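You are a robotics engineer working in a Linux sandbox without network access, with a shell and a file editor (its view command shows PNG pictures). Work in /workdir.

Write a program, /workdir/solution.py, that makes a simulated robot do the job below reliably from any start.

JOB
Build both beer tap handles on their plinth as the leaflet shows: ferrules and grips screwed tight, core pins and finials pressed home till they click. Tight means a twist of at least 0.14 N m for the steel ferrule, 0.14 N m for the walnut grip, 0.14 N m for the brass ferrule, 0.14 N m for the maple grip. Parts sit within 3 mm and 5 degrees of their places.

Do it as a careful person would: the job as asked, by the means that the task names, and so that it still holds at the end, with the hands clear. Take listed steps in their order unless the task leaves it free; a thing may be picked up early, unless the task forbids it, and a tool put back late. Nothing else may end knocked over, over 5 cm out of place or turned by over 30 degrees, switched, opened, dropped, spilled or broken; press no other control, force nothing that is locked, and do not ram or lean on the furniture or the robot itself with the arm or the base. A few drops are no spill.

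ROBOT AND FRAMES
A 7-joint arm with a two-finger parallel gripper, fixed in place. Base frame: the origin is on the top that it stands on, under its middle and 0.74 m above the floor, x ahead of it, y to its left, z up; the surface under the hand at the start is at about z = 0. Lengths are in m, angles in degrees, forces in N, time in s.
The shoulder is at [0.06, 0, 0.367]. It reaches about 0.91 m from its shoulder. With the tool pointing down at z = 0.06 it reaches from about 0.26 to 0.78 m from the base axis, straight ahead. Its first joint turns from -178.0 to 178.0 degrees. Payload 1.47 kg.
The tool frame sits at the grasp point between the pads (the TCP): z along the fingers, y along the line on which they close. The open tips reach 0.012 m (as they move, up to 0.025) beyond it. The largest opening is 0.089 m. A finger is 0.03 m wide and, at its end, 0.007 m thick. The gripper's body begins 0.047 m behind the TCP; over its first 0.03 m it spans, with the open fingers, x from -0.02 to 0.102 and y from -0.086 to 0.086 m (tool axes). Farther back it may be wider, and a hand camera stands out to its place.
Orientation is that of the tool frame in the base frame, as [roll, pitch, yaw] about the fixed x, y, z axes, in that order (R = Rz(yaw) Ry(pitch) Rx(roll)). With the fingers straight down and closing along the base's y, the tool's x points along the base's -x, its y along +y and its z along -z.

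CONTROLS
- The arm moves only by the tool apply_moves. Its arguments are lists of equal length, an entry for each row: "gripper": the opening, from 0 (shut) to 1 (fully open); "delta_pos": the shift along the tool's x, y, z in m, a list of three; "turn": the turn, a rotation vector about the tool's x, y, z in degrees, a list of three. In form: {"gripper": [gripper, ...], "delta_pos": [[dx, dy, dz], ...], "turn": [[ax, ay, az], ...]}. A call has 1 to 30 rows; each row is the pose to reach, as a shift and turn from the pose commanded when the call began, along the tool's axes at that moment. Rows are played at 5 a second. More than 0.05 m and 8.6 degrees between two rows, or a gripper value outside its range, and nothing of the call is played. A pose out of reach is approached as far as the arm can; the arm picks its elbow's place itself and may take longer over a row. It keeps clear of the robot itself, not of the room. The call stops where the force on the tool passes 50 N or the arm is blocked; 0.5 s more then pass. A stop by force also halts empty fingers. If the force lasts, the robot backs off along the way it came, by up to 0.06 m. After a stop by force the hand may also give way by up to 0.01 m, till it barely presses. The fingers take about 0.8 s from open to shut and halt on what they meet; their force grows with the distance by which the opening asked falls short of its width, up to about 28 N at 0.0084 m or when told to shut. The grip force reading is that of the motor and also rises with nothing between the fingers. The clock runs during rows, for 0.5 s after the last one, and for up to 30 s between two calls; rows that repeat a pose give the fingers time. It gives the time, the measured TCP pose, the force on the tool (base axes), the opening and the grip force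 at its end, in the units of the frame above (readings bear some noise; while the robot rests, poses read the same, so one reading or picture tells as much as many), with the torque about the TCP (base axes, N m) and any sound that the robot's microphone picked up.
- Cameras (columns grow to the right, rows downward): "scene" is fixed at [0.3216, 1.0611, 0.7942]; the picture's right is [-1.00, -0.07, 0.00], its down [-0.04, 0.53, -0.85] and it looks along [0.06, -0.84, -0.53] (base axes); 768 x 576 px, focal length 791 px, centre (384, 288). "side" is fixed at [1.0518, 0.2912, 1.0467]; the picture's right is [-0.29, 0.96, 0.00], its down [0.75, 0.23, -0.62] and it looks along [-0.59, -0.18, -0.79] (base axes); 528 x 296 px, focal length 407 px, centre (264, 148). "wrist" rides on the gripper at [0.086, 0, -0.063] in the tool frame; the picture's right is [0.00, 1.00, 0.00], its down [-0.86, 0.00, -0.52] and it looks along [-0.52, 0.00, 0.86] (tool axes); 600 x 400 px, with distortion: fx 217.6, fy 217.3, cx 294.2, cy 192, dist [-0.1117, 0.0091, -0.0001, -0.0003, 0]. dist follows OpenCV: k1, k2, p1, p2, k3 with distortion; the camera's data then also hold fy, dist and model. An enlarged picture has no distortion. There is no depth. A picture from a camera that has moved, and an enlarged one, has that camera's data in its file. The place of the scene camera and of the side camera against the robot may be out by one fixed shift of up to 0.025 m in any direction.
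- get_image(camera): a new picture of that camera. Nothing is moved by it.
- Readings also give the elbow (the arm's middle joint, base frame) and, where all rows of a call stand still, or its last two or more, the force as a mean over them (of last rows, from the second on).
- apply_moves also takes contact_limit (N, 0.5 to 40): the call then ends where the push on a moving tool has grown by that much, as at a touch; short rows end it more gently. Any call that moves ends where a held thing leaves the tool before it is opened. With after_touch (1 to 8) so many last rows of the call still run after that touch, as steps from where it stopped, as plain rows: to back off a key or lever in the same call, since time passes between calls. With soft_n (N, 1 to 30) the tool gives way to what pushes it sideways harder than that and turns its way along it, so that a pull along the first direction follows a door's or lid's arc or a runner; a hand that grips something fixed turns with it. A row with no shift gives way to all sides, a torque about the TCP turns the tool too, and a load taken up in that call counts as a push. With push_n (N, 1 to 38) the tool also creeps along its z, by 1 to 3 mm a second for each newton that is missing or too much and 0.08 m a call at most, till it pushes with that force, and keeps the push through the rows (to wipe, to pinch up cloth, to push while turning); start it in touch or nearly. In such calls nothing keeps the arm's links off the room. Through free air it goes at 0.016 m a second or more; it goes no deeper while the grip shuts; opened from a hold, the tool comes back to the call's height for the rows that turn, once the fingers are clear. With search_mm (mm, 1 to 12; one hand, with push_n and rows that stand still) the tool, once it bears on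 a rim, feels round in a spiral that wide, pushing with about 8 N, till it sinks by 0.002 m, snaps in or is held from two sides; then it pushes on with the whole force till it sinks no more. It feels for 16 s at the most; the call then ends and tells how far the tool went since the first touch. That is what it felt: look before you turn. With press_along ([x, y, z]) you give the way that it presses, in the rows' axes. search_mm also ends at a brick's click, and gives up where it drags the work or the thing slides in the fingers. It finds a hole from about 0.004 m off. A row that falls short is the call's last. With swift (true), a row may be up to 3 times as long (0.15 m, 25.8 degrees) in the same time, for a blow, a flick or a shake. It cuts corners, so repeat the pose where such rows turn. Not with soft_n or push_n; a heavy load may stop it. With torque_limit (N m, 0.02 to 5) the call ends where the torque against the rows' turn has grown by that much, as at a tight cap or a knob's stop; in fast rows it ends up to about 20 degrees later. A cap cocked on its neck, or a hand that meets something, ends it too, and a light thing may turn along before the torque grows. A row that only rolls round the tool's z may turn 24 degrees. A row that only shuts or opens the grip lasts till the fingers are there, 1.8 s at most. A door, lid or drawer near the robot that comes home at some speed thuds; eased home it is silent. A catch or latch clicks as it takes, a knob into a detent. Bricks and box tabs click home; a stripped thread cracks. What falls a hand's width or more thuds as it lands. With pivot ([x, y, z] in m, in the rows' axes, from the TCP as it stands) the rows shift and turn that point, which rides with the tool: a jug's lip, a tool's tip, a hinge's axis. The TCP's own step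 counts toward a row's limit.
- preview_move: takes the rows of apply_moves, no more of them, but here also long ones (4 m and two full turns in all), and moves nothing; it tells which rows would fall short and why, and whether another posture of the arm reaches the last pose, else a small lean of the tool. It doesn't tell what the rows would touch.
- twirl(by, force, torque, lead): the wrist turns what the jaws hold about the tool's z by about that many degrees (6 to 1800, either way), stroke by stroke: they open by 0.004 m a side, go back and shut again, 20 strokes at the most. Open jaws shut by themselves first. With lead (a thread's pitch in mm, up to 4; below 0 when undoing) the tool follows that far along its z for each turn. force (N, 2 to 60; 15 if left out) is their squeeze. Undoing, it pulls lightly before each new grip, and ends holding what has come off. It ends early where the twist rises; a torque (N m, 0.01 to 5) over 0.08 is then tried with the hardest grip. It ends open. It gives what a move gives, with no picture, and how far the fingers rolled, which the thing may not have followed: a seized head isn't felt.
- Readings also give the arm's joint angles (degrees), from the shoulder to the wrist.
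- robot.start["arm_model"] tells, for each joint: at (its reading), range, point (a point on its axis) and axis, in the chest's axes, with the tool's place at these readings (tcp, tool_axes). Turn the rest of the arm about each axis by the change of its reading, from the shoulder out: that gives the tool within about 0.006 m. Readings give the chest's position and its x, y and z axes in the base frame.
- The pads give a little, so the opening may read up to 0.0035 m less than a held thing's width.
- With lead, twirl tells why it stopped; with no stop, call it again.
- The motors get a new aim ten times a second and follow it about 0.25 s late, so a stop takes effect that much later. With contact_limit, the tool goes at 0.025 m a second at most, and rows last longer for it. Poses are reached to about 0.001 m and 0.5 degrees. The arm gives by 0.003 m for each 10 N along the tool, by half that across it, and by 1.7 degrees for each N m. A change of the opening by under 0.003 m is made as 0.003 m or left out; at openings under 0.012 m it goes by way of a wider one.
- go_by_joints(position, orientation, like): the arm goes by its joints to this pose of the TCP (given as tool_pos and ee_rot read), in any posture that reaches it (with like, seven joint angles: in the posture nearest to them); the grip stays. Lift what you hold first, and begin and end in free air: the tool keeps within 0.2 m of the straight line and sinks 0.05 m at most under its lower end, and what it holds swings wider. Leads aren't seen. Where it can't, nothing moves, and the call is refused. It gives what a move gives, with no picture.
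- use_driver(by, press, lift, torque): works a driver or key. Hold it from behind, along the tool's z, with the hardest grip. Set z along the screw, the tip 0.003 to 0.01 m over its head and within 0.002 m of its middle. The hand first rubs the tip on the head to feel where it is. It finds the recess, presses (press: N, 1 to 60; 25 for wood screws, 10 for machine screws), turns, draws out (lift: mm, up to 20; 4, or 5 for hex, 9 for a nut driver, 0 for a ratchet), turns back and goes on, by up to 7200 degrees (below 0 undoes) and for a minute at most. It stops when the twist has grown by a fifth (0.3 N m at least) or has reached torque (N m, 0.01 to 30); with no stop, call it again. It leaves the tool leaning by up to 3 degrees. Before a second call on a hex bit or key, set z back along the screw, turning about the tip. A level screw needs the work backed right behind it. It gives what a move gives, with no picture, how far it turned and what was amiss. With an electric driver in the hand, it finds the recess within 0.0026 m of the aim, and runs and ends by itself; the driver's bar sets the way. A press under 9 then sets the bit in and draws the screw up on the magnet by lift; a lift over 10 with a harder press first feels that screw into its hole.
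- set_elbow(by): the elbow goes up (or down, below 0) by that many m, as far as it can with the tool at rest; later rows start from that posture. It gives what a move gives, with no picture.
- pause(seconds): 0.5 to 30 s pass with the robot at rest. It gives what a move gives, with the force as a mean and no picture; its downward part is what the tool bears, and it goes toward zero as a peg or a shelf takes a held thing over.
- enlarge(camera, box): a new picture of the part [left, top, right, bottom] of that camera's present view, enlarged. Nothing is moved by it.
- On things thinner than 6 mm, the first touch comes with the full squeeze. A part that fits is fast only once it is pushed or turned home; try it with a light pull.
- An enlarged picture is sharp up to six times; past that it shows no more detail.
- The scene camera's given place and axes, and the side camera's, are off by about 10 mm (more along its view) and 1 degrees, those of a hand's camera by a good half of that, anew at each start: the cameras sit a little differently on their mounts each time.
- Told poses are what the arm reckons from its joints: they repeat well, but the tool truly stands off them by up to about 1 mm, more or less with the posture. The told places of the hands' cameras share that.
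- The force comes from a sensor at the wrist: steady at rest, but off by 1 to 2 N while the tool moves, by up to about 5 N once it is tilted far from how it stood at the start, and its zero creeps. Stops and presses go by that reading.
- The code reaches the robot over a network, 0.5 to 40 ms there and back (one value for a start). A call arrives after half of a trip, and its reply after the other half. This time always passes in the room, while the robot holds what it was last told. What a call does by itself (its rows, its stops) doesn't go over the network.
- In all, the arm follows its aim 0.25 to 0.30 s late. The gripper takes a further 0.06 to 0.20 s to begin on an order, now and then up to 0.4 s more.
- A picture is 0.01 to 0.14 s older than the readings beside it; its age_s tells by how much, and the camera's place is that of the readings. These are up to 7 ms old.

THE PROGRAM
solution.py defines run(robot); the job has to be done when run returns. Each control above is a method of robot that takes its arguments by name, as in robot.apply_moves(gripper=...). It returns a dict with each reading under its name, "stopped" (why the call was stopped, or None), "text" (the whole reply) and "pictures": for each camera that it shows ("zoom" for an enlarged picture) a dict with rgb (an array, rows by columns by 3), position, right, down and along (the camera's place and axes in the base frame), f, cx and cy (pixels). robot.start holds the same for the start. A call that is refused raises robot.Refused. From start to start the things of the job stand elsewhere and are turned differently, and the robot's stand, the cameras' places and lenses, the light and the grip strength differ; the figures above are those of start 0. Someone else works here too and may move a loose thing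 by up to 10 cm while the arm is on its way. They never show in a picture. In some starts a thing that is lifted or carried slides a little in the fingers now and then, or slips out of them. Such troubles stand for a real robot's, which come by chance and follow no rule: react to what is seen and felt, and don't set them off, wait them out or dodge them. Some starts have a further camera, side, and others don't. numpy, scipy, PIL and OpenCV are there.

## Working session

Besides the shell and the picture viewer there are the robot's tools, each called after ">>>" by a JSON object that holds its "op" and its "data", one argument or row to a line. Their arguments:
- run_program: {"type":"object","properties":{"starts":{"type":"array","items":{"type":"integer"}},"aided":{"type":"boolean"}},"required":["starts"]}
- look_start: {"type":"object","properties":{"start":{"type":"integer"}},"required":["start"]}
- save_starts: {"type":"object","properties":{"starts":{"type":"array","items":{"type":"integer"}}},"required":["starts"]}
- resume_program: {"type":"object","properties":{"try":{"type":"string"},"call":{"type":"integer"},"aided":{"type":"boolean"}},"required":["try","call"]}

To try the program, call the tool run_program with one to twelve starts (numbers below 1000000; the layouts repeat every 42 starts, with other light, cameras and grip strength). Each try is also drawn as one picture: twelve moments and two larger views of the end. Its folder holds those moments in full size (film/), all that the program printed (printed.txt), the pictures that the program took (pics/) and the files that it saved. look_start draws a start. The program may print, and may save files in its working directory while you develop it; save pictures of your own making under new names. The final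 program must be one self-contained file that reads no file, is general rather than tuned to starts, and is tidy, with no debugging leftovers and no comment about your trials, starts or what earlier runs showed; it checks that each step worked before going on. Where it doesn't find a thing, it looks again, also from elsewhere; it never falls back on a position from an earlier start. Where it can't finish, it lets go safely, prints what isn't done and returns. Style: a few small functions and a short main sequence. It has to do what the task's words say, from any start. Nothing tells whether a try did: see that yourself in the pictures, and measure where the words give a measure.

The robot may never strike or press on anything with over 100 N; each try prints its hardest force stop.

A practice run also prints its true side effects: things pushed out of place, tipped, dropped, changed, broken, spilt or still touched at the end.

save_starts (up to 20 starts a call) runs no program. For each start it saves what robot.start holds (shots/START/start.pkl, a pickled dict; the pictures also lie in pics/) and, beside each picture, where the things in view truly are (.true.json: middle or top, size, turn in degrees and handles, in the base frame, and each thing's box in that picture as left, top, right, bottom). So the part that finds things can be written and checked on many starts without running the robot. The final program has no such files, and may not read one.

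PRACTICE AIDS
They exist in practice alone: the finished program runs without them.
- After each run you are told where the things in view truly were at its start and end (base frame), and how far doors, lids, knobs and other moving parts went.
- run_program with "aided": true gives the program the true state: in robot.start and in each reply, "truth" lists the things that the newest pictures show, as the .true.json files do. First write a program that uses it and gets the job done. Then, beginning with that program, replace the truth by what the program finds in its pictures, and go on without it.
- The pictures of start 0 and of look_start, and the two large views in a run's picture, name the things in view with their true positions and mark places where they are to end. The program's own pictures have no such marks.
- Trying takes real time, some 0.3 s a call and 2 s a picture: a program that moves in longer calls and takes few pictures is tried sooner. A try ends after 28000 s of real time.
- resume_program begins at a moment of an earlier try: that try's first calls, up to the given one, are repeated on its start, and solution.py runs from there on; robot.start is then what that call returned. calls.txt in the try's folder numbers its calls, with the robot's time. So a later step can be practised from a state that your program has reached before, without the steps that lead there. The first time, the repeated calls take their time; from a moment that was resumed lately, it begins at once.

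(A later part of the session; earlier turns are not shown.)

View /workdir/v/a.png

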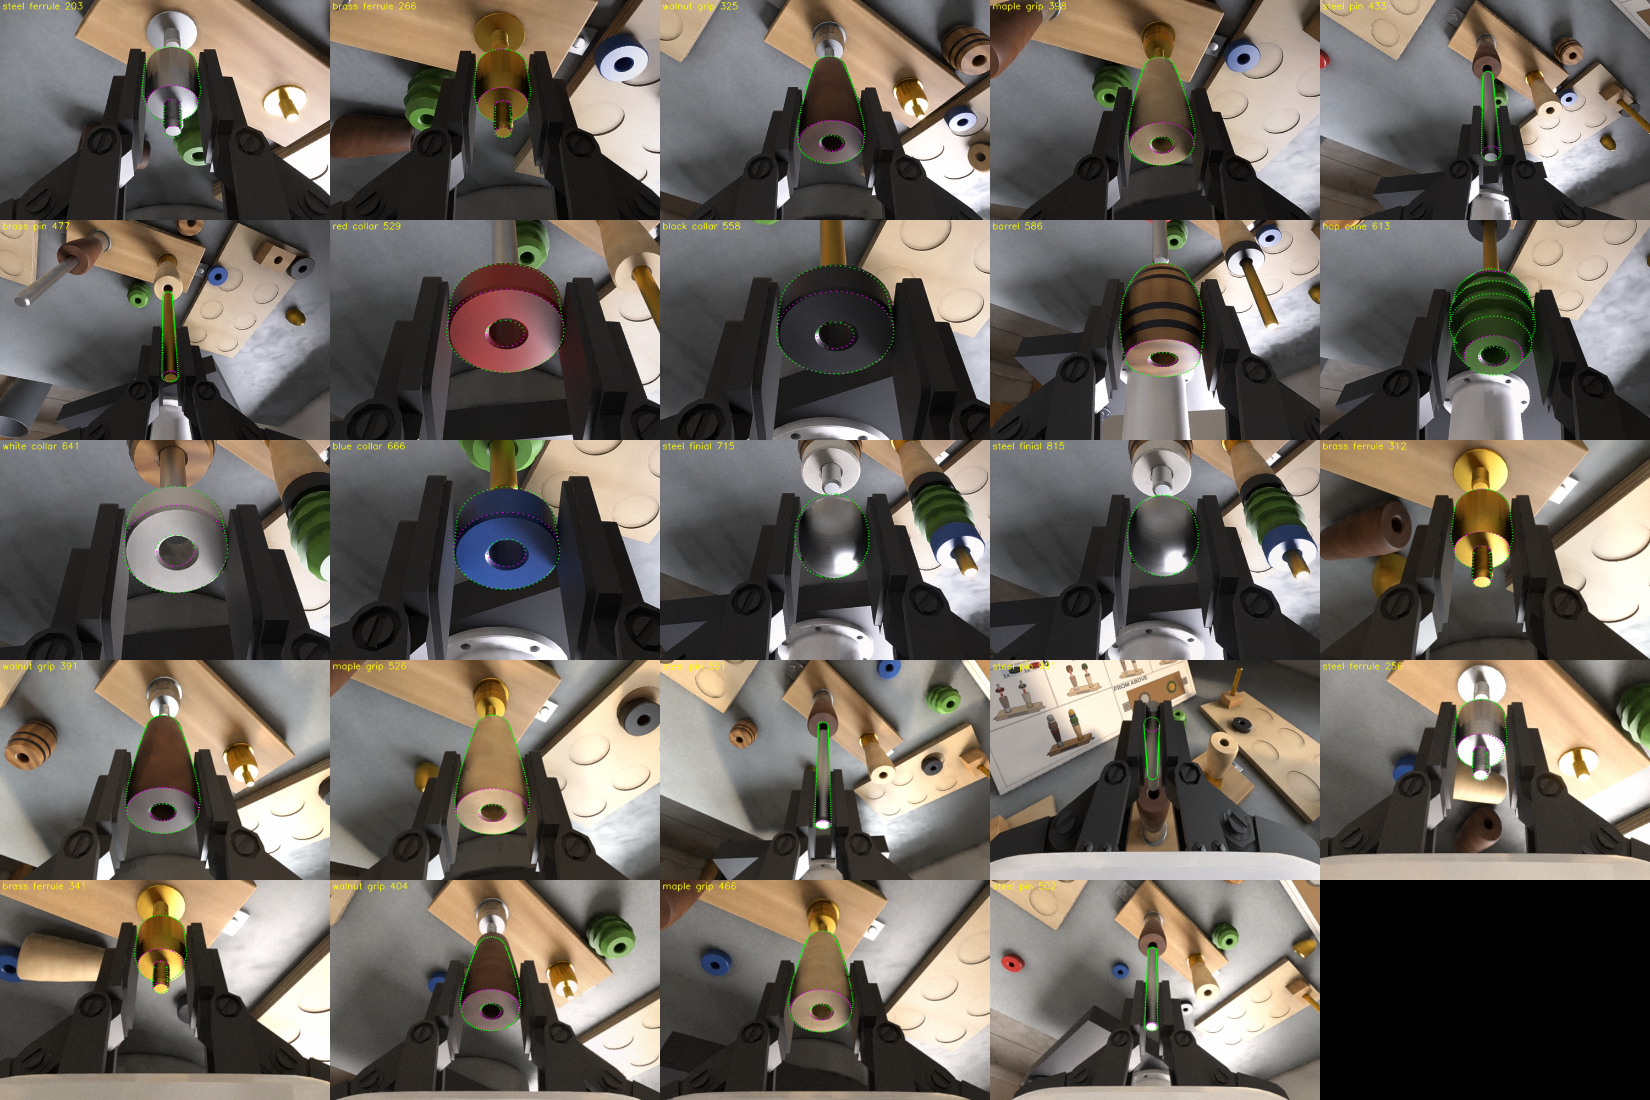

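```bash
cd /workdir && wc -l src/*.py && cat src/a_head.py src/b_shape.py src/c_models.py src/d_view.py
```

```text
   58 src/a_head.py
  102 src/b_shape.py
   42 src/c_models.py
  181 src/d_view.py
  167 src/e_arm.py
   87 src/f_room.py
  145 src/g_travel.py
   95 src/h_find.py
  160 src/i_parts.py
   58 src/j_stock.py
  169 src/k_grasp.py
  184 src/l_build.py
 1448 total
"""Builds the two beer tap handles on their plinth, in the order of the leaflet.

Things are found by fitting the outlines of their known shapes to pictures of the hand camera. A part that lies is
stood up on a free spot first, so that every part is fitted with the fingers pointing down its axis.
"""
import collections
import contextlib
import copy
import functools
import heapq
import itertools

import cv2
import numpy as np
from numpy.linalg import norm
from scipy import ndimage
from scipy.spatial import cKDTree
from scipy.spatial.transform import Rotation

MM = 0.001
X, Y, Z = np.eye(3)


# ---------------------------------------------------------------- geometry

def unit(v):
    return v / np.maximum(norm(v, axis=-1, keepdims=True), 1e-12)


def turn(axis, degrees):
    return Rotation.from_rotvec(np.multiply.outer(np.radians(degrees), axis)).as_matrix()


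def heading(v):
    return np.degrees(np.arctan2(v[1], v[0]))


def level(degrees):
    return turn(Z, degrees) @ X


def angle(a, b):
    return np.degrees(np.arccos(np.clip(np.sum(unit(a) * unit(b), axis=-1), -1, 1)))


def frame_along(axis):
    """A rotation whose z is the given axis."""
    side = unit(np.cross(Y if abs(axis[1]) < 0.9 else X, axis))
    return np.column_stack([side, np.cross(axis, side), axis])


def grid(*ranges):
    return np.stack(np.meshgrid(*ranges, indexing="ij"), -1).reshape(-1, len(ranges))


def span(reach, step):
    return np.arange(-round(reach / step), round(reach / step) + 1) * step


class Shape:
    """Boxes (low corner, high corner) and turned profiles (origin, [(radius, height), ...]), given in mm."""

    def __init__(self, boxes=(), lathes=(), step=1.5):
        self.boxes = [np.array(box) * MM for box in boxes]
        self.lathes = [(np.array(origin) * MM, np.array(profile) * MM) for origin, profile in lathes]
        self.step = step * MM
        edges = [edge for box in self.boxes for edge in self.box_edges(*box)]
        edges += [ring for lathe in self.lathes for ring in self.rings(*lathe)]
        self.point, self.tangent, self.face_a, self.face_b = np.concatenate(edges, axis=1)
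        self.sharp = angle(self.face_a, self.face_b) > 28
        self.walls = np.array([wall for lathe in self.lathes for wall in self.wall_samples(*lathe)]).reshape(-1, 6)

    def box_edges(self, low, high):
        for along, side_a, side_b in itertools.product(range(3), (0, 1), (0, 1)):
            a, b = (along + 1) % 3, (along + 2) % 3
            places = np.arange(low[along] + self.step / 2, high[along], self.step)
            edge = np.zeros((4, len(places), 3))
            edge[0, :, along], edge[0, :, a], edge[0, :, b] = places, (low, high)[side_a][a], (low, high)[side_b][b]
            edge[1, :, along], edge[2, :, a], edge[3, :, b] = 1, 2 * side_a - 1, 2 * side_b - 1
            yield edge

    def rings(self, origin, profile):
        faces = unit(np.diff(profile, axis=0))[:, ::-1] * [1, -1]
        for (radius, height), below, above in zip(profile[1:-1], faces, faces[1:]):
            out = level(np.linspace(0, 360, max(12, int(2 * np.pi * radius / self.step)), endpoint=False))
            yield np.array([origin + radius * out + height * Z, np.cross(Z, out),
                            below[0] * out + below[1] * Z, above[0] * out + above[1] * Z])

    def wall_samples(self, origin, profile):
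        for start, end in zip(profile, profile[1:]):
            outward, upward = unit(end - start)[::-1] * [1, -1]
            count = max(1, round(norm(end - start) / self.step))
            for share in (np.arange(count) + 0.5) / count if outward > 0.1 else ():
                radius, height = start + share * (end - start)
                yield *(origin + height * Z), radius, outward, upward

    def inside(self, points):
        """Which points lie in the solid; holes count as filled."""
        found = np.zeros(points.shape[:-1], bool)
        for low, high in self.boxes:
            found |= np.all((points > low) & (points < high), axis=-1)
        for origin, profile in self.lathes:
            rim = profile[profile[:, 1].argmin():len(profile) - profile[::-1, 1].argmax()]
            local = points - origin
            found |= np.hypot(local[..., 0], local[..., 1]) < np.interp(local[..., 2], *rim.T[::-1], left=0, right=0)
        return found

    def outline(self, eye):
        """Points, tangents and (on the silhouette only) outward normals of the edges seen from eye."""
        sight = eye - self.point
        sees_a, sees_b = np.sum(sight * self.face_a, 1) > 0, np.sum(sight * self.face_b, 1) > 0
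        rim = sees_a != sees_b
        keep = rim | (sees_a & self.sharp)
        parts = [(self.point[keep], self.tangent[keep], ((self.face_a + self.face_b) * rim[:, None])[keep])]
        centre, (radius, outward, upward) = self.walls[:, :3], self.walls[:, 3:].T
        sight = eye - centre
        cosine = (radius * outward - upward * sight[:, 2]) / (outward * norm(sight[:, :2], axis=1) + 1e-9)
        ok = abs(cosine) < 1
        for side in (-1, 1):
            bearing = np.arctan2(sight[ok, 1], sight[ok, 0]) + side * np.arccos(cosine[ok])
            out = np.column_stack([np.cos(bearing), np.sin(bearing), 0 * bearing])
            parts.append((centre[ok] + radius[ok, None] * out, outward[ok, None] * Z - upward[ok, None] * out,
                          outward[ok, None] * out + upward[ok, None] * Z))
        point, tangent, normal = (np.concatenate(column) for column in zip(*parts))
        ray = point + unit(eye - point) * (np.array([2.5, 5, 8, 13, 20, 30]) * MM)[:, None, None] + normal * 0.3 * MM
        seen = ~self.inside(ray).any(0)
        return point[seen], tangent[seen], normal[seen]

    def rest(self, rotation):
        """How high the origin is over the top that the shape rests on."""
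        return -np.min(rotation[..., 2, :] @ self.point.T, axis=-1)

    def surface(self):
        """Points all over the solid, for keeping clear of it."""
        clouds = [grid(*(np.linspace(a, b, int((b - a) / (2 * self.step)) + 2) for a, b in zip(low, high)))
                  for low, high in self.boxes]
        clouds = [c[(c == c.max(0)).any(1) | (c == c.min(0))[:, :2].any(1)] for c in clouds]
        clouds += [wall[:3] + wall[3] * level(np.linspace(0, 360, int(3 * wall[3] / self.step) + 2))
                   for wall in self.walls[::2]]
        return np.concatenate(clouds + [self.point[::2]])


def turned(*profile, waist, lean):
    """A turned part about its middle; the profile runs from the axis at the foot round to the axis at the top.

    It is gripped at the height waist, and rocks back onto its foot when let go at up to lean degrees.
    """
    radii, heights = np.transpose(profile)
    length = heights.min() + heights.max()
    shape = Shape(lathes=[((0, 0, -length / 2), profile)])
    shape.length, shape.radius = length * MM, radii.max() * MM
    shape.waist, shape.lean = (waist - length / 2) * MM, lean
    shape.two_faced = np.array_equal(radii, radii[::-1])
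    return shape


def bored(*wall, **handling):
    foot, top = wall[0][1], wall[-1][1]
    return turned((5.7, foot + 3), (5.7, foot), *wall, (5.7, top), (5.7, top - 3), **handling)


SOCKET = (5, 4), (5, 1), (6.1, 0)
FERRULE = turned(*SOCKET, (12.1, 0), (13, 1.2), (13, 16.7), (10.8, 24), (3.2, 24), (3.2, 36.8), (0, 36.8),
                 waist=14, lean=20)
GRIP = bored((11.3, 0), (13, 10), (14.9, 25), (16.4, 40), (17, 50), (16.9, 57), (15.6, 62), waist=50, lean=5)
PIN = turned((0, 0), (4.9, 0), (4.9, 98), (0, 98), waist=84, lean=0)
WIDE_COLLAR, SLIM_COLLAR = (bored((radius, 0.3), (radius, 11.7), waist=10, lean=30) for radius in (17.8, 15.8))
BARREL = bored((15.5, 0), (17.6, 6), (19.5, 14), (19.8, 21), (19.5, 28), (17.6, 36), (15.5, 42), waist=21, lean=15)
HOP_CONE = bored((15, 0), (19.6, 9), (17.6, 17.3), (20.5, 18.3), (16.9, 25.4), (19.8, 26.4), (13.6, 35.4), (16.6, 36.4),
                 (12, 42), waist=19, lean=12)
BALL = turned(*SOCKET, (8.9, 0), (12.8, 5), (14.2, 10), (14.5, 15), (13.8, 20), (11.5, 25), (7.5, 28.3), (3, 29.3),
              (0, 29.3), waist=15, lean=24)
ACORN = turned(*SOCKET, (11, 0), (13.6, 4), (14, 9), (13.6, 14), (12.1, 20), (9.6, 25), (5.2, 29.5), (0, 32),
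               waist=10, lean=15)
STUD_OFFSET, STUD_TOP, PIN_HOLDER = 0.052, 0.038, np.array([0, 0.098, 0.063])
STUD = [(0, 0), (15.3, 0), (15.3, 2), (4.8, 2), (4.8, 16), (0, 16)]
PLINTH = Shape([((-99.8, -39.8, 0), (99.8, 39.8, 21.3)), ((-120, -12, 0), (-100, 12, 2)), ((100, -12, 0), (120, 12, 2))],
               [((side * 52, 0, 22), STUD) for side in (-1, 1)], step=2)
RACK = Shape([((-70, -120, 0), (70, 120, 13.7)), ((-20, 83, 13.7), (20, 113, 39.6))], step=3)
LEAFLET = Shape([((-210, 0, 0), (210, 3, 297))], step=6)
LEAFLET_FOOT = Shape([((-210, 0, 0), (210, 193, 5))], step=6)
STAND = Shape([((-180, -128, 75), (140, 205, 100))], [((0, 0, 0), [(0, 0), (120, 0), (120, 75), (0, 75)])], step=6)

# The parts in the leaflet's order. A part's foot ends at the height home, after being screwed or pressed down by travel.
Part = collections.namedtuple("Part", "name handle shape home fixing travel colour")
STEEL, BRASS = (-0.05, 0.01, -0.01), (-0.3, 0.26, -0.85)
PARTS = {row[0]: Part(*row) for row in (
    ("steel ferrule", "steel", FERRULE, 0.024, "screw", 0.005, STEEL),
    ("brass ferrule", "brass", FERRULE, 0.024, "screw", 0.005, BRASS),
    ("walnut grip", "steel", GRIP, 0.048, "screw", 0.005, (-0.17, 0.33, -0.23)),
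    ("maple grip", "brass", GRIP, 0.048, "screw", 0.005, (0.3, 0.15, -0.24)),
    ("steel pin", "steel", PIN, 0.092, "press", 0.006, STEEL),
    ("brass pin", "brass", PIN, 0.092, "press", 0.006, BRASS),
    ("red collar", "steel", WIDE_COLLAR, 0.110, None, 0, (-0.45, 0.92, -0.06)),
    ("black collar", "brass", WIDE_COLLAR, 0.110, None, 0, (-0.75, 0.02, 0.02)),
    ("barrel", "steel", BARREL, 0.122, None, 0, (-0.15, 0.31, -0.39)),
    ("hop cone", "brass", HOP_CONE, 0.122, None, 0, (-0.25, -0.32, -0.66)),
    ("white collar", "steel", SLIM_COLLAR, 0.164, None, 0, (0.4, 0.03, -0.04)),
    ("blue collar", "brass", SLIM_COLLAR, 0.164, None, 0, (-0.3, -0.34, 0.49)),
    ("steel finial", "steel", BALL, 0.176, "press", 0.002, STEEL),
    ("brass finial", "brass", ACORN, 0.176, "press", 0.002, BRASS))}

# ---------------------------------------------------------------- pictures

class View:
    """An enlarged (distortion-free) picture of the hand camera; mount is the camera's error, shared by all views."""

    def __init__(self, picture, mount):
        axes = np.column_stack([picture["right"], picture["down"], picture["along"]])
        self.told_axes, self.told_eye = Rotation.from_matrix(axes).as_matrix(), np.array(picture["position"])
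        self.mount, self.f = mount, picture["f"]
        self.middle = np.array([picture["cx"], picture["cy"]]) - 0.5
        self.size = np.array(picture["rgb"].shape[1::-1])
        red, green, blue = np.log(picture["rgb"].astype(np.float32) + 12).transpose(2, 0, 1)
        self.tones = cv2.GaussianBlur(np.dstack([(red + 2 * green + blue) / 4, red - green, blue - green]), (0, 0), 0.9)
        dx, dy = (cv2.Sobel(self.tones, cv2.CV_32F, *order) / 8 for order in ((1, 0), (0, 1)))
        power = np.sum(dx * dx + dy * dy, axis=2)
        self.faint = max(0.012, 2.5 * float(np.sqrt(np.median(power))))
        doubled = np.dstack([np.sum(dx * dx - dy * dy, axis=2), 2 * np.sum(dx * dy, axis=2)])
        across = np.arctan2(doubled[..., 1], doubled[..., 0]) / 2
        step = np.dstack([np.cos(across), np.sin(across)])
        pixels = np.dstack(np.meshgrid(*map(np.arange, self.size)))
        crest = (power >= self.read(power, pixels + step)) & (power > self.read(power, pixels - step))
        self.crests = doubled * (crest / (power + self.faint ** 2))[..., None].astype(np.float32)
        self.blur, self.spread = None, None

    @property
    def axes(self):
        return self.told_axes @ Rotation.from_rotvec(self.mount[:3]).as_matrix()

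    @property
    def eye(self):
        return self.told_eye + self.told_axes @ self.mount[3:]

    def project(self, points):
        local = (points - self.eye) @ self.axes
        return self.middle + self.f * local[..., :2] / np.maximum(local[..., 2:], 0.01)

    def pixel_size(self, point):
        return max((point - self.eye) @ self.axes[:, 2], 0.01) / self.f

    def shows(self, pixels, margin=2):
        return np.all((pixels > margin) & (pixels < self.size - 1 - margin), axis=-1)

    @staticmethod
    def read(image, pixels):
        flat = pixels.reshape(-1, 2).astype(np.float32)
        flat = np.pad(flat, ((0, -len(flat) % 512), (0, 0))).reshape(-1, 512, 2)
        values = cv2.remap(image, flat, None, cv2.INTER_LINEAR)
        return values.reshape(-1, *image.shape[2:])[:pixels.size // 2].reshape(pixels.shape[:-1] + image.shape[2:])

    def edges(self, blur):
        """Edge directions as doubled angles, of length 1 on a clear edge and spread over blur pixels."""
        blur = max(1.0, round(2 * blur) / 2)
        if blur != self.blur:
            spread = cv2.GaussianBlur(self.crests, (0, 0), blur) * (2.5 * blur)
            self.blur, self.spread = blur, spread / np.maximum(cv2.magnitude(*cv2.split(spread)), 1)[..., None]
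        return self.spread

    def outline(self, shape, rotation, place):
        """The shape's outline: points, their unit normals in the picture, and which lie on the silhouette."""
        point, tangent, outward = (v @ rotation.T for v in shape.outline((self.eye - place) @ rotation))
        pixel, along, out = self.project(place + point + MM * np.array([0 * point, tangent, outward]))
        normal = unit(along - pixel)[:, ::-1] * [1, -1]
        normal *= np.where(np.sum(normal * (out - pixel), axis=1) < 0, -1, 1)[:, None]
        return place + point, normal, outward.any(axis=1)

    def edge_match(self, pixels, normals, blur):
        doubled = np.column_stack([normals[:, 0] ** 2 - normals[:, 1] ** 2, 2 * normals[:, 0] * normals[:, 1]])
        return np.einsum("...nk,nk->...n", self.read(self.edges(blur), pixels), doubled.astype(np.float32))

    def edge_offsets(self, pixels, normals, reach):
        """How far along each normal the likeliest edge lies, in pixels, and how clear it is."""
        steps = span(reach + 2, 1)
        lanes = np.array([-1.5, 0, 1.5])[:, None, None, None] * (normals[:, ::-1] * [1, -1])[:, None]
        tones = self.read(self.tones, pixels[:, None] + steps[:, None] * normals[:, None] + lanes).mean(0)
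        slope = norm(tones[:, 2:] - tones[:, :-2], axis=2) / 2
        before, here, after = slope[:, :-2], slope[:, 1:-1], slope[:, 2:]
        offset = steps[2:-2] + (before - after) / np.minimum(2 * (before - 2 * here + after), -1e-9)
        clear = here / (here + 1.5 * self.faint) * ((here >= before) & (here > after) & (here > 0.4 * self.faint))
        best = np.arange(len(pixels)), np.argmax(clear * np.exp(-(steps[2:-2] / reach) ** 2), axis=1)
        return offset[best] * (clear[best] > 0), clear[best]


# ---------------------------------------------------------------- fitting shapes to pictures

class Thing:
    """A shape at a pose; freedom holds, as rows, the turns and shifts that a fit may give it."""

    def __init__(self, name, shape, place, rotation, freedom=np.eye(6)):
        self.name, self.shape, self.place, self.rotation, self.freedom = name, shape, place, rotation, freedom
        self.score = self.evidence = 0.0

    @property
    def axis(self):
        return self.rotation[:, 2]

    def at(self, local):
        return self.place + local @ self.rotation.T

    def covers(self, points):
        return self.shape.inside((points - self.place) @ self.rotation)


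ON_BENCH = np.eye(6)[[2, 3, 4]]


def edge_equations(thing, view, slip, reach):
    """Linear equations that draw the outline onto the edges; columns: thing's twist, mount's twist, view's slip."""
    points, normals, _ = view.outline(thing.shape, thing.rotation, thing.place)
    pixels, size = view.project(points) + slip * view.f, view.pixel_size(thing.place)
    reach = max(reach / size, 1.5)
    seen = view.shows(pixels, reach + 3)
    if seen.sum() < 10:
        return np.zeros((0, 14)), np.zeros(0)
    points, normals = points[seen], normals[seen]
    offset, clear = view.edge_offsets(pixels[seen], normals, reach)
    local = (points - view.eye) @ view.axes
    pull = np.column_stack([normals, -np.sum(normals * local[:, :2], axis=1) / local[:, 2]]) / local[:, 2:]
    world = pull @ view.axes.T
    rows = np.hstack([np.cross(points - thing.place, world), world, -np.cross(local, pull), -pull, normals]) * view.f
    weight = np.sqrt(clear / (1 + (3 * offset / reach) ** 2)) / max(reach, 2)
    return rows * weight[:, None], offset * weight


def best_slip(thing, view, reach):
    """The shift of the whole outline, up to reach (m), that lays it best on the picture's edges."""
    points, normals, _ = view.outline(thing.shape, thing.rotation, thing.place)
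    size = view.pixel_size(thing.place)
    shifts = grid(*[span(reach, reach / 12)] * 2) / size
    match = view.edge_match(view.project(points[::2]) + shifts[:, None], normals[::2], reach / 12 / size)
    return shifts[match.sum(1).argmax()] / view.f


def fit(things, views, reaches, calibrate=False, astray=0):
    """Move the things (and, if asked, the camera's mount) till their outlines lie on the pictures' edges.

    With astray, each picture may at first show the first thing that far (m) from where it is expected.
    """
    starts = np.cumsum([6 + 2 * len(views)] + [len(thing.freedom) for thing in things])
    slips = np.array([best_slip(things[0], view, astray) if astray else (0.0, 0.0) for view in views])
    mount = views[0].mount
    prior = np.r_[np.array([0.01, 0.01, 0.01, 0.007, 0.007, 0.012]) * (1 if calibrate else 1e-5), np.full(slips.size, 0.0015)] ** -2
    for reach in reaches:
        matrix = np.diag(np.r_[prior, np.concatenate([t.freedom ** 2 @ ([20] * 3 + [2e4] * 3) for t in things])])
        target = np.r_[-prior * np.r_[mount * calibrate, slips.ravel()], np.zeros(starts[-1] - starts[0])]
        for (i, thing), (k, view) in itertools.product(enumerate(things), enumerate(views)):
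            rows, offsets = edge_equations(thing, view, slips[k], reach * MM)
            rows = np.hstack([rows[:, :6] @ thing.freedom.T, rows[:, 6:]])
            columns = np.r_[starts[i]:starts[i + 1], 0:6, 6 + 2 * k, 7 + 2 * k]
            matrix[np.ix_(columns, columns)] += rows.T @ rows
            target[columns] += rows.T @ offsets
        step = np.linalg.solve(matrix, target)
        mount += step[:6] * calibrate
        slips += step[6:starts[0]].reshape(-1, 2)
        for i, thing in enumerate(things):
            twist = step[starts[i]:starts[i + 1]] @ thing.freedom
            thing.rotation = Rotation.from_rotvec(twist[:3]).as_matrix() @ thing.rotation
            thing.place = thing.place + twist[3:]
    for thing in things:
        match = np.concatenate([outline_match(thing, *pair) for pair in zip(views, slips)] + [[0]])
        thing.score, thing.evidence = match.mean(), np.sum(match - 0.3) / len(views)
    return slips


def outline_match(thing, view, slip):
    points, normals, _ = view.outline(thing.shape, thing.rotation, thing.place)
    pixels = view.project(points) + slip * view.f
    return view.edge_match(pixels, normals, 0.5 * MM / view.pixel_size(thing.place))[view.shows(pixels)]


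def search(shape, views, rotations, places, blur, samples=60):
    """How well the outline matches the pictures' edges, for each rotation (rows) and place to rest on (columns)."""
    middle = places.mean(0)
    total, count = np.zeros((2, len(rotations), len(places)))
    for view, (i, rotation) in itertools.product(views, enumerate(rotations)):
        points, normals, _ = view.outline(shape, rotation, middle + shape.rest(rotation) * Z)
        some = np.linspace(0, len(points) - 1, samples).astype(int)
        pixels = view.project(points[some] - middle + places[:, None])
        total[i] += view.edge_match(pixels, normals[some], blur / view.pixel_size(middle)).sum(1)
        count[i] += view.shows(pixels).sum(1)
    return total / (count + samples / 4)
```

```bash
cd /workdir && cat src/e_arm.py src/f_room.py src/g_travel.py
```

```text
# ---------------------------------------------------------------- the arm

SHOULDER = np.array([0.06, 0, 0.367])
OPEN = 0.0888
CAMERA = np.array([0.086, 0, -0.063])
LINKS = np.array([[0, 0, 0], [0, 0, 0], [0.0525, 0, 0.293], [-0.0775, 0, 0.3425], [0, 0, 0], [-0.076, 0, 0.2468], [0, 0, 0]])
ROLLS = np.arange(-168, 169, 2.0)
UNROLLED = turn(Z, 180 - ROLLS)


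def down(yaw, tilt=0):
    """Fingers down with the camera side toward yaw; a positive tilt raises that side."""
    return turn(Z, yaw) @ np.diag([1.0, -1, -1]) @ turn(Y, tilt)


def polar(place):
    return heading(place - SHOULDER), norm((place - SHOULDER)[:2])


def from_polar(bearing, radius, height):
    return SHOULDER * [1, 1, 0] + radius * level(bearing) + height * Z


def rotation_vector(rotation):
    return Rotation.from_matrix(rotation).as_rotvec(degrees=True)


def lean_and_roll(place, rotation):
    """A tool orientation as a lean of the fingers and a roll of the wrist, seen from the arm's bearing."""
    own = turn(Z, -polar(place)[0]) @ rotation
    lean = unit(np.cross(-Z, own[:, 2])) * angle(-Z, own[:, 2])
    return lean, heading(Rotation.from_rotvec(-lean, degrees=True).apply(own[:, 0]))


def tool_pose(joints):
    place, rotation = SHOULDER, np.eye(3)
    for axis, degrees, link in zip(itertools.cycle((Z, Y)), joints, LINKS):
        rotation = rotation @ turn(axis, degrees)
        place = place + rotation @ link
    return place, rotation @ turn(Z, 180)


def posture(place, rotation, twisted=0):
    """Joint angles for a pose, with the elbow on top and the forearm's twist near twisted; None if there are none."""
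    hands = rotation @ UNROLLED
    wrist = place - hands @ LINKS[5] - SHOULDER
    upper, fore = (complex(link[2], link[0]) for link in LINKS[2:4])
    reach, bearing = wrist[:, 2] + 1j * norm(wrist[:, :2], axis=1), heading(wrist.T)
    cosine = (abs(reach) ** 2 - abs(upper) ** 2 - abs(fore) ** 2) / abs(2 * upper * fore)
    elbow = np.arccos(np.clip(cosine, -1, 1)) + np.angle(upper / fore)
    shoulder, elbow = np.degrees([np.angle(reach / (upper + fore * np.exp(1j * elbow))), elbow])
    rest = (turn(Z, bearing) @ turn(Y, shoulder + elbow)).transpose(0, 2, 1) @ hands
    twist, bend = np.degrees(np.arctan2([-rest[:, 0, 1], -rest[:, 2, 0]], [rest[:, 1, 1], rest[:, 2, 2]]))
    misfit = abs(rest[:, 2, 1])
    fine = (misfit < 0.05) & (cosine < 0.96) & (elbow < 178) & (abs(twist) < 165) & (bend > -85)
    if fine.any():
        costs = misfit + ((twist - twisted) / 400) ** 2 + 10 * ~fine
        return np.array([bearing, shoulder, 0 * ROLLS, elbow, twist, bend, ROLLS])[:, costs.argmin()]


def line(start, goal, step=0.04):
    """Poses along the straight way from start to goal."""
    twist = rotation_vector(start[1].T @ goal[1])
    count = int(max(norm(goal[0] - start[0]) / step, norm(twist) / 8)) + 1
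    return [(start[0] + share * (goal[0] - start[0]), start[1] @ turn(unit(twist), share * norm(twist)))
            for share in np.arange(1, count + 1) / count]


def sweep(start, goal):
    """Poses that the tool passes as the joints turn evenly from one posture to the other."""
    count = int(norm((goal - start) * [2, 2, 1, 2, 1, 1, 0.5]) / 8) + 2
    return map(tool_pose, np.linspace(start, goal, count))


def camera_frame(point, place, rotation):
    return ((point - place) @ rotation - CAMERA) @ turn(Y, -31.1) @ turn(Z, 90)


class Trouble(Exception):
    """A step did not go as it should."""


class Arm:
    def __init__(self, robot):
        self.robot, self.state = robot, robot.start
        self.opening, self.clicks = min(robot.start["grip_width"], OPEN), 0
        self.lens, self.mount = robot.start["pictures"]["wrist"], np.zeros(6)

    @property
    def place(self):
        return np.array(self.state["tool_pos"])

    @property
    def rotation(self):
        return Rotation.from_euler("xyz", self.state["ee_rot"], degrees=True).as_matrix()

    @property
    def pose(self):
        return self.place, self.rotation

    @property
    def width(self):
        return self.state["grip_width"]

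    @property
    def joints(self):
        return np.array(self.state["joint angles"])

    def call(self, control, **arguments):
        self.state = getattr(self.robot, control)(**arguments)
        self.clicks += any(sound in str(self.state.get("heard")) for sound in ("snap", "click"))
        if any(word in str(self.state["stopped"]) for word in ("passed its limit", "blocked")):
            raise Trouble("the arm met something")
        return self.state

    def rows(self, poses):
        place, rotation = self.pose
        return {"gripper": [float(np.clip(self.opening / OPEN, 0, 1))] * len(poses),
                "delta_pos": [((p - place) @ rotation).tolist() for p, _ in poses],
                "turn": [rotation_vector(rotation.T @ r).tolist() for _, r in poses]}

    def follow(self, poses, **options):
        """Play the poses in calls of a length and a total turn that the robot takes; ends at a stop."""
        for first in range(0, len(poses), 20):
            if self.call("apply_moves", **self.rows(poses[first:first + 20]), **options)["stopped"]:
                break
        return self.state

    def can_follow(self, poses):
        """Whether the robot foresees no row falling short; a preview takes few rows, but long ones."""
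        stride = len(poses) // 30 + 1
        with contextlib.suppress(self.robot.Refused):
            return not self.robot.preview_move(**self.rows(poses[::-stride][::-1])).get("would fall short")

    def move(self, place, rotation=None, step=0.04, **options):
        return self.follow(line(self.pose, (place, self.rotation if rotation is None else rotation), step), **options)

    def swing(self, pose, joints):
        """Go to the pose by the joints; where the robot declines that, by rows along the same way."""
        angles = Rotation.from_matrix(pose[1]).as_euler("xyz", degrees=True)
        try:
            self.call("go_by_joints", position=pose[0].tolist(), orientation=angles.tolist(), like=joints.tolist())
        except self.robot.Refused:
            corners = [self.pose, *sweep(self.own_posture(self.pose), joints), pose]
            poses = [pose for pair in itertools.pairwise(corners) for pose in line(*pair)]
            if self.can_follow(poses):
                self.follow(poses)

    def own_posture(self, pose):
        """The posture at a pose close to the present one."""
        joints = posture(*pose, self.joints[4])
        return self.joints if joints is None else joints

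    def grip(self, opening):
        self.opening = opening
        return self.follow([self.pose])

    def picture(self, point, half):
        """An enlarged picture of the hand camera that reaches half (m) above and below the point."""
        lens, local = self.lens, camera_frame(point, *self.pose)
        flat = np.clip(local[:2] / max(local[2], 0.01), -1.6, 1.6)
        pixel = [lens["cx"], lens["cy"]] + lens["f"] * flat * np.polyval([*lens["dist"][1::-1], 1], flat @ flat)
        reach = np.clip(lens["f"] * half / norm(local), 34, 190) * np.array([1.5, 1])
        pixel = np.clip(pixel, reach, lens["rgb"].shape[1::-1] - reach)
        box = np.r_[pixel - reach, pixel + reach].tolist()
        return View(self.robot.enlarge(camera="wrist", box=box)["pictures"]["zoom"], self.mount)


# ---------------------------------------------------------------- keeping clear

def tip_reach(width):
    """How far the fingertips stand beyond the TCP at this opening."""
    return np.sqrt(0.055 ** 2 - (0.0355 - (OPEN - width) / 2) ** 2) - 0.030


def hand_boxes(opening, width):
    """One half (y > 0) of the hand, over its stroke from opening to width and drawn out backward along its way in.

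    Each row holds a low corner, a high corner and the room that this piece needs besides.
    """
    inner, outer, tips = width / 2, opening / 2, tip_reach(width)
    return np.array([(-0.015, inner, -0.3, 0.015, outer + 0.007, tips, 0),
                     (-0.015, inner, -0.3, 0.015, outer + 0.014, tips - 0.011, 0),
                     (-0.016, inner, -0.3, 0.016, outer + 0.028, tips - 0.036, 0.002),
                     (-0.020, 0, -0.3, 0.020, max(outer + 0.042, 0.055), -0.035, 0.002),
                     (0, 0, -0.3, 0.104, 0.027, -0.047, 0.004),
                     (-0.040, 0, -0.3, 0.040, 0.055, -0.075, 0.003),
                     (-0.062, 0, -0.3, 0.050, 0.025, -0.088, 0.003),
                     (-0.050, 0, -0.3, 0.050, 0.050, -0.130, 0.006)])


def box_corners(boxes):
    return np.concatenate([grid(box[[0, 3]], [-box[4], box[4]], box[[2, 5]]) for box in boxes])


def wrist_of(place, rotation):
    """The middle of the wrist; its joint lies 0.076 m off the tool's axis, to any side."""
    return place - 0.246 * rotation[:, 2]


def stretch(place, rotation):
    """How far the wrist joint is from the shoulder."""
    local = (wrist_of(place, rotation) - SHOULDER) @ rotation
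    return np.hypot(norm(local[:2]) - 0.076, local[2])


def within_reach(place, rotation):
    return 0.15 < stretch(place, rotation) < 0.635 and polar(wrist_of(place, rotation))[1] > 0.19


def segment_distance(points, start, end):
    share = np.clip((points - start) @ (end - start) / max(norm(end - start) ** 2, 1e-9), 0, 1)
    return norm(points - start - share[:, None] * (end - start), axis=1)


class Room:
    """What the hand has to keep clear of: the things, the bench and the walls behind and beside the plinth."""

    def __init__(self, things):
        self.plinth = next((thing for thing in things if thing.shape is PLINTH), None)
        self.points = np.concatenate([thing.at(thing.shape.surface) for thing in things])
        self.tall = self.points[self.points[:, 2] > 0.045][::3]

    def wall_gap(self, points):
        if self.plinth is None:
            return 1.0
        return np.min([0.53, 0.33] - ((points - self.plinth.place) @ self.plinth.rotation)[:, :2])

    def arm_gap(self, place, rotation):
        wrist = wrist_of(place, rotation)
        out, length = unit(wrist - SHOULDER), np.clip(stretch(place, rotation), 0.1, 0.64)
        rise = np.degrees(np.arccos(np.clip((length ** 2 - 0.0344) / (0.596 * length), -1, 1)))
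        elbow = SHOULDER + 0.298 * turn(unit(np.cross(out, Z)), rise) @ out
        tall = np.vstack([self.tall, wrist * [1, 1, 0]])
        along = (tall - wrist) @ rotation[:, 2]
        across = norm(tall - wrist - along[:, None] * rotation[:, 2], axis=1)
        return min(np.hypot(np.maximum(across - 0.076, 0), along).min() - 0.055,
                   segment_distance(tall, wrist, elbow).min() - 0.07)

    def gap(self, place, rotation, boxes, enough=0.03):
        """The least distance between the arm at this pose and anything in the room, up to enough."""
        corners = place + box_corners(boxes) @ rotation.T
        near = np.all((self.points > corners.min(0) - enough) & (self.points < corners.max(0) + enough), axis=1)
        local = (self.points[near] - place) @ rotation
        local[:, 1] = abs(local[:, 1])
        outside = np.maximum(np.maximum(boxes[:, None, :3] - local, local - boxes[:, None, 3:6]), 0)
        gaps = np.sqrt(np.einsum("bnk,bnk->bn", outside, outside).min(axis=1, initial=1))
        gaps = np.minimum(gaps, corners[:, 2].reshape(len(boxes), -1).min(axis=1) + 0.002) - boxes[:, 6]
        return min(gaps.min(), self.wall_gap(corners), self.arm_gap(place, rotation), enough)

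    def hides(self, point, eye, radius):
        above = self.tall[self.tall[:, 2] > point[2] + 0.04]
        return bool((segment_distance(above, point, eye) < radius).any())


# ---------------------------------------------------------------- getting about

class Job:
    """The arm, and where everything was last seen."""

    def __init__(self, robot):
        self.arm = Arm(robot)
        self.things = {"stand": Thing("stand", STAND, np.zeros(3), np.eye(3))}
        self.studs, self.grey = {}, np.zeros(3)
        self.held = None
        self.left_at, self.fastened, self.mounted = {}, set(), []

    def room(self, *without):
        return Room([thing for name, thing in self.things.items() if name not in without])

    def boxes(self):
        """The hand as it is now, with a box round what it holds."""
        if self.held is None:
            return hand_boxes(self.arm.opening, self.arm.opening)
        load = self.held.at(self.held.shape.surface)
        box = [load[:, 0].min(), 0, load[:, 2].min(), *abs(load[:, :2]).max(0), load[:, 2].max(), 0]
        return np.vstack([hand_boxes(self.arm.width, self.arm.width), box])


# A route's first pose is in free air; the others are to be reached from there.
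Route = collections.namedtuple("Route", "cost poses choice", defaults=[None])


def by_cost(routes, surcharge):
    """The routes from the cheapest on; the surcharge, slow to work out, is asked for no more of them than need be."""
    waiting = []
    for i, route in enumerate(sorted(routes, key=lambda route: route.cost)):
        while waiting and waiting[0][0] <= route.cost:
            yield heapq.heappop(waiting)[2]
        cost = route.cost + surcharge(route)
        if cost < np.inf:
            heapq.heappush(waiting, (cost, i, route._replace(cost=cost)))
    yield from (route for _, _, route in sorted(waiting))


def crowding(room, poses, boxes, wanted):
    """The surcharge for poses that have less room than wanted; infinite where they touch or are out of reach."""
    gap = wanted
    for pose in sorted(poses, key=lambda pose: pose[0][2]):
        gap = min(gap, room.gap(*pose, boxes, wanted) if within_reach(*pose) else 0)
        if gap < MM or posture(*pose) is None:
            return np.inf
    return 2.5 * (1 - gap / wanted) ** 2


def raised(pose, height):
    """The pose lifted to at least this height, and drawn to where the arm reaches it with ease."""
    (bearing, radius), height = polar(pose[0]), max(height, pose[0][2])
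    radii = sorted(np.r_[radius, np.arange(0.2, 0.8, 0.02)], key=lambda other: abs(other - radius))
    places = (from_polar(bearing, other, height) for other in radii if other >= 0.2)
    return next((place for place in places if within_reach(place, pose[1])), pose[0]), pose[1]


def way_to(job, poses):
    """Rows up, swings across and rows down to the first pose: as low as the things allow, and nearer in if need be."""
    room, boxes, arm = job.room(), job.boxes(), job.arm
    twisted = posture(*min(poses, key=lambda pose: pose[0][2]))[4]
    for wanted, detour, height in itertools.product((0.028, 0.012, 0.002), (False, True), np.arange(0.11, 0.46, 0.03)):
        first, last = raised(arm.pose, height), raised(poses[0], height)
        bearings = [polar(pose[0])[0] for pose in (first, last) if detour]
        corners = [(from_polar(bearing, 0.33, max(height, 0.3)), down(bearing)) for bearing in bearings] + [last]
        postures = [arm.own_posture(first)] + [posture(*pose, twisted) for pose in corners]
        if all(joints is not None for joints in postures):
            across = itertools.chain([last], *itertools.starmap(sweep, itertools.pairwise(postures)))
            downward = line(last, poses[0])
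            if all(room.gap(*pose, boxes) > wanted for pose in across) and all(room.gap(*pose, boxes) > 0 for pose in downward):
                return line(arm.pose, first), zip(corners, postures[1:]), downward


def alike(a, b):
    return norm(a[0] - b[0]) < 0.06 and norm(rotation_vector(a[1].T @ b[1])) < 20


def go_to(job, poses):
    """Go to the first of the poses if the arm can reach all of them; returns whether it did."""
    arm = job.arm
    way = all(posture(*pose) is not None for pose in poses) and way_to(job, poses)
    if not way:
        return False
    up, swings, downward = way
    if norm(up[-1][0] - arm.place) > 2 * MM:
        arm.follow(up)
    for pose, joints in swings:
        arm.swing(pose, joints)
        if norm(arm.place - pose[0]) > 0.01:
            return False
    if len(poses) > 1 and not arm.can_follow(downward + poses[1:]):
        return False
    if norm(poses[0][0] - arm.place) > 2 * MM:
        arm.follow(downward)
    return norm(arm.place - poses[0][0]) < 0.004


def enter(job, routes):
    """Go to the beginning of the first route that the arm can follow, and return that route."""
    tried = []
    for route in routes:
        if not any(alike(route.poses[0], pose) for pose in tried):
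            if go_to(job, route.poses):
                return route
            tried.append(route.poses[0])
            if len(tried) > 12:
                break
    raise Trouble("no way to get the hand there")


def view_poses(point, height, lean):
    """Tool poses, all round a point, from which the hand camera sees it clear of the fingers."""
    for direction in range(0, 360, 20):
        bearing, radius = polar(point + (height - point[2]) * np.tan(np.radians(lean)) * level(direction))
        eye = from_polar(bearing, np.clip(radius, 0.345, 0.76), height)
        wanted = np.degrees(np.arctan2((point - eye) @ level(bearing), height - point[2])) + 15
        for tilt in np.arange(np.clip(wanted, -5, 35), -6, -5):
            place, rotation = eye - down(bearing, tilt) @ CAMERA, down(bearing, tilt)
            if polar(wrist_of(place, rotation))[1] > 0.26:
                across, downward, depth = camera_frame(point, place, rotation)
                if -0.7 < downward / depth < 0.08 and abs(across / depth) < 1 and within_reach(place, rotation):
                    yield place, rotation
                break


def look(job, point, half, count=2, height=0.38, lean=25):
    """Pictures of a point from several sides, as far apart as can be."""
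    room, views, sights = job.room(), [], []
    poses = [pose for pose in view_poses(point, height, lean) if room.gap(*pose, job.boxes()) > 0.029]
    eyes = [place + rotation @ CAMERA for place, rotation in poses]
    hidden = [room.hides(point, eye, min(half / 2, 0.03)) for eye in eyes]
    left = list(range(len(poses)))
    while left and len(views) < count:
        best = max(left, key=lambda i: min([angle(eyes[i] - point, sight) for sight in sights] + [2 * lean])
                   - 25 * norm(poses[i][0] - job.arm.place) - 40 * hidden[i])
        left.remove(best)
        if go_to(job, [poses[best]]):
            views.append(job.arm.picture(point, half))
            sights.append(eyes[best] - point)
    if not views:
        raise Trouble("no place to look from")
    return views
```

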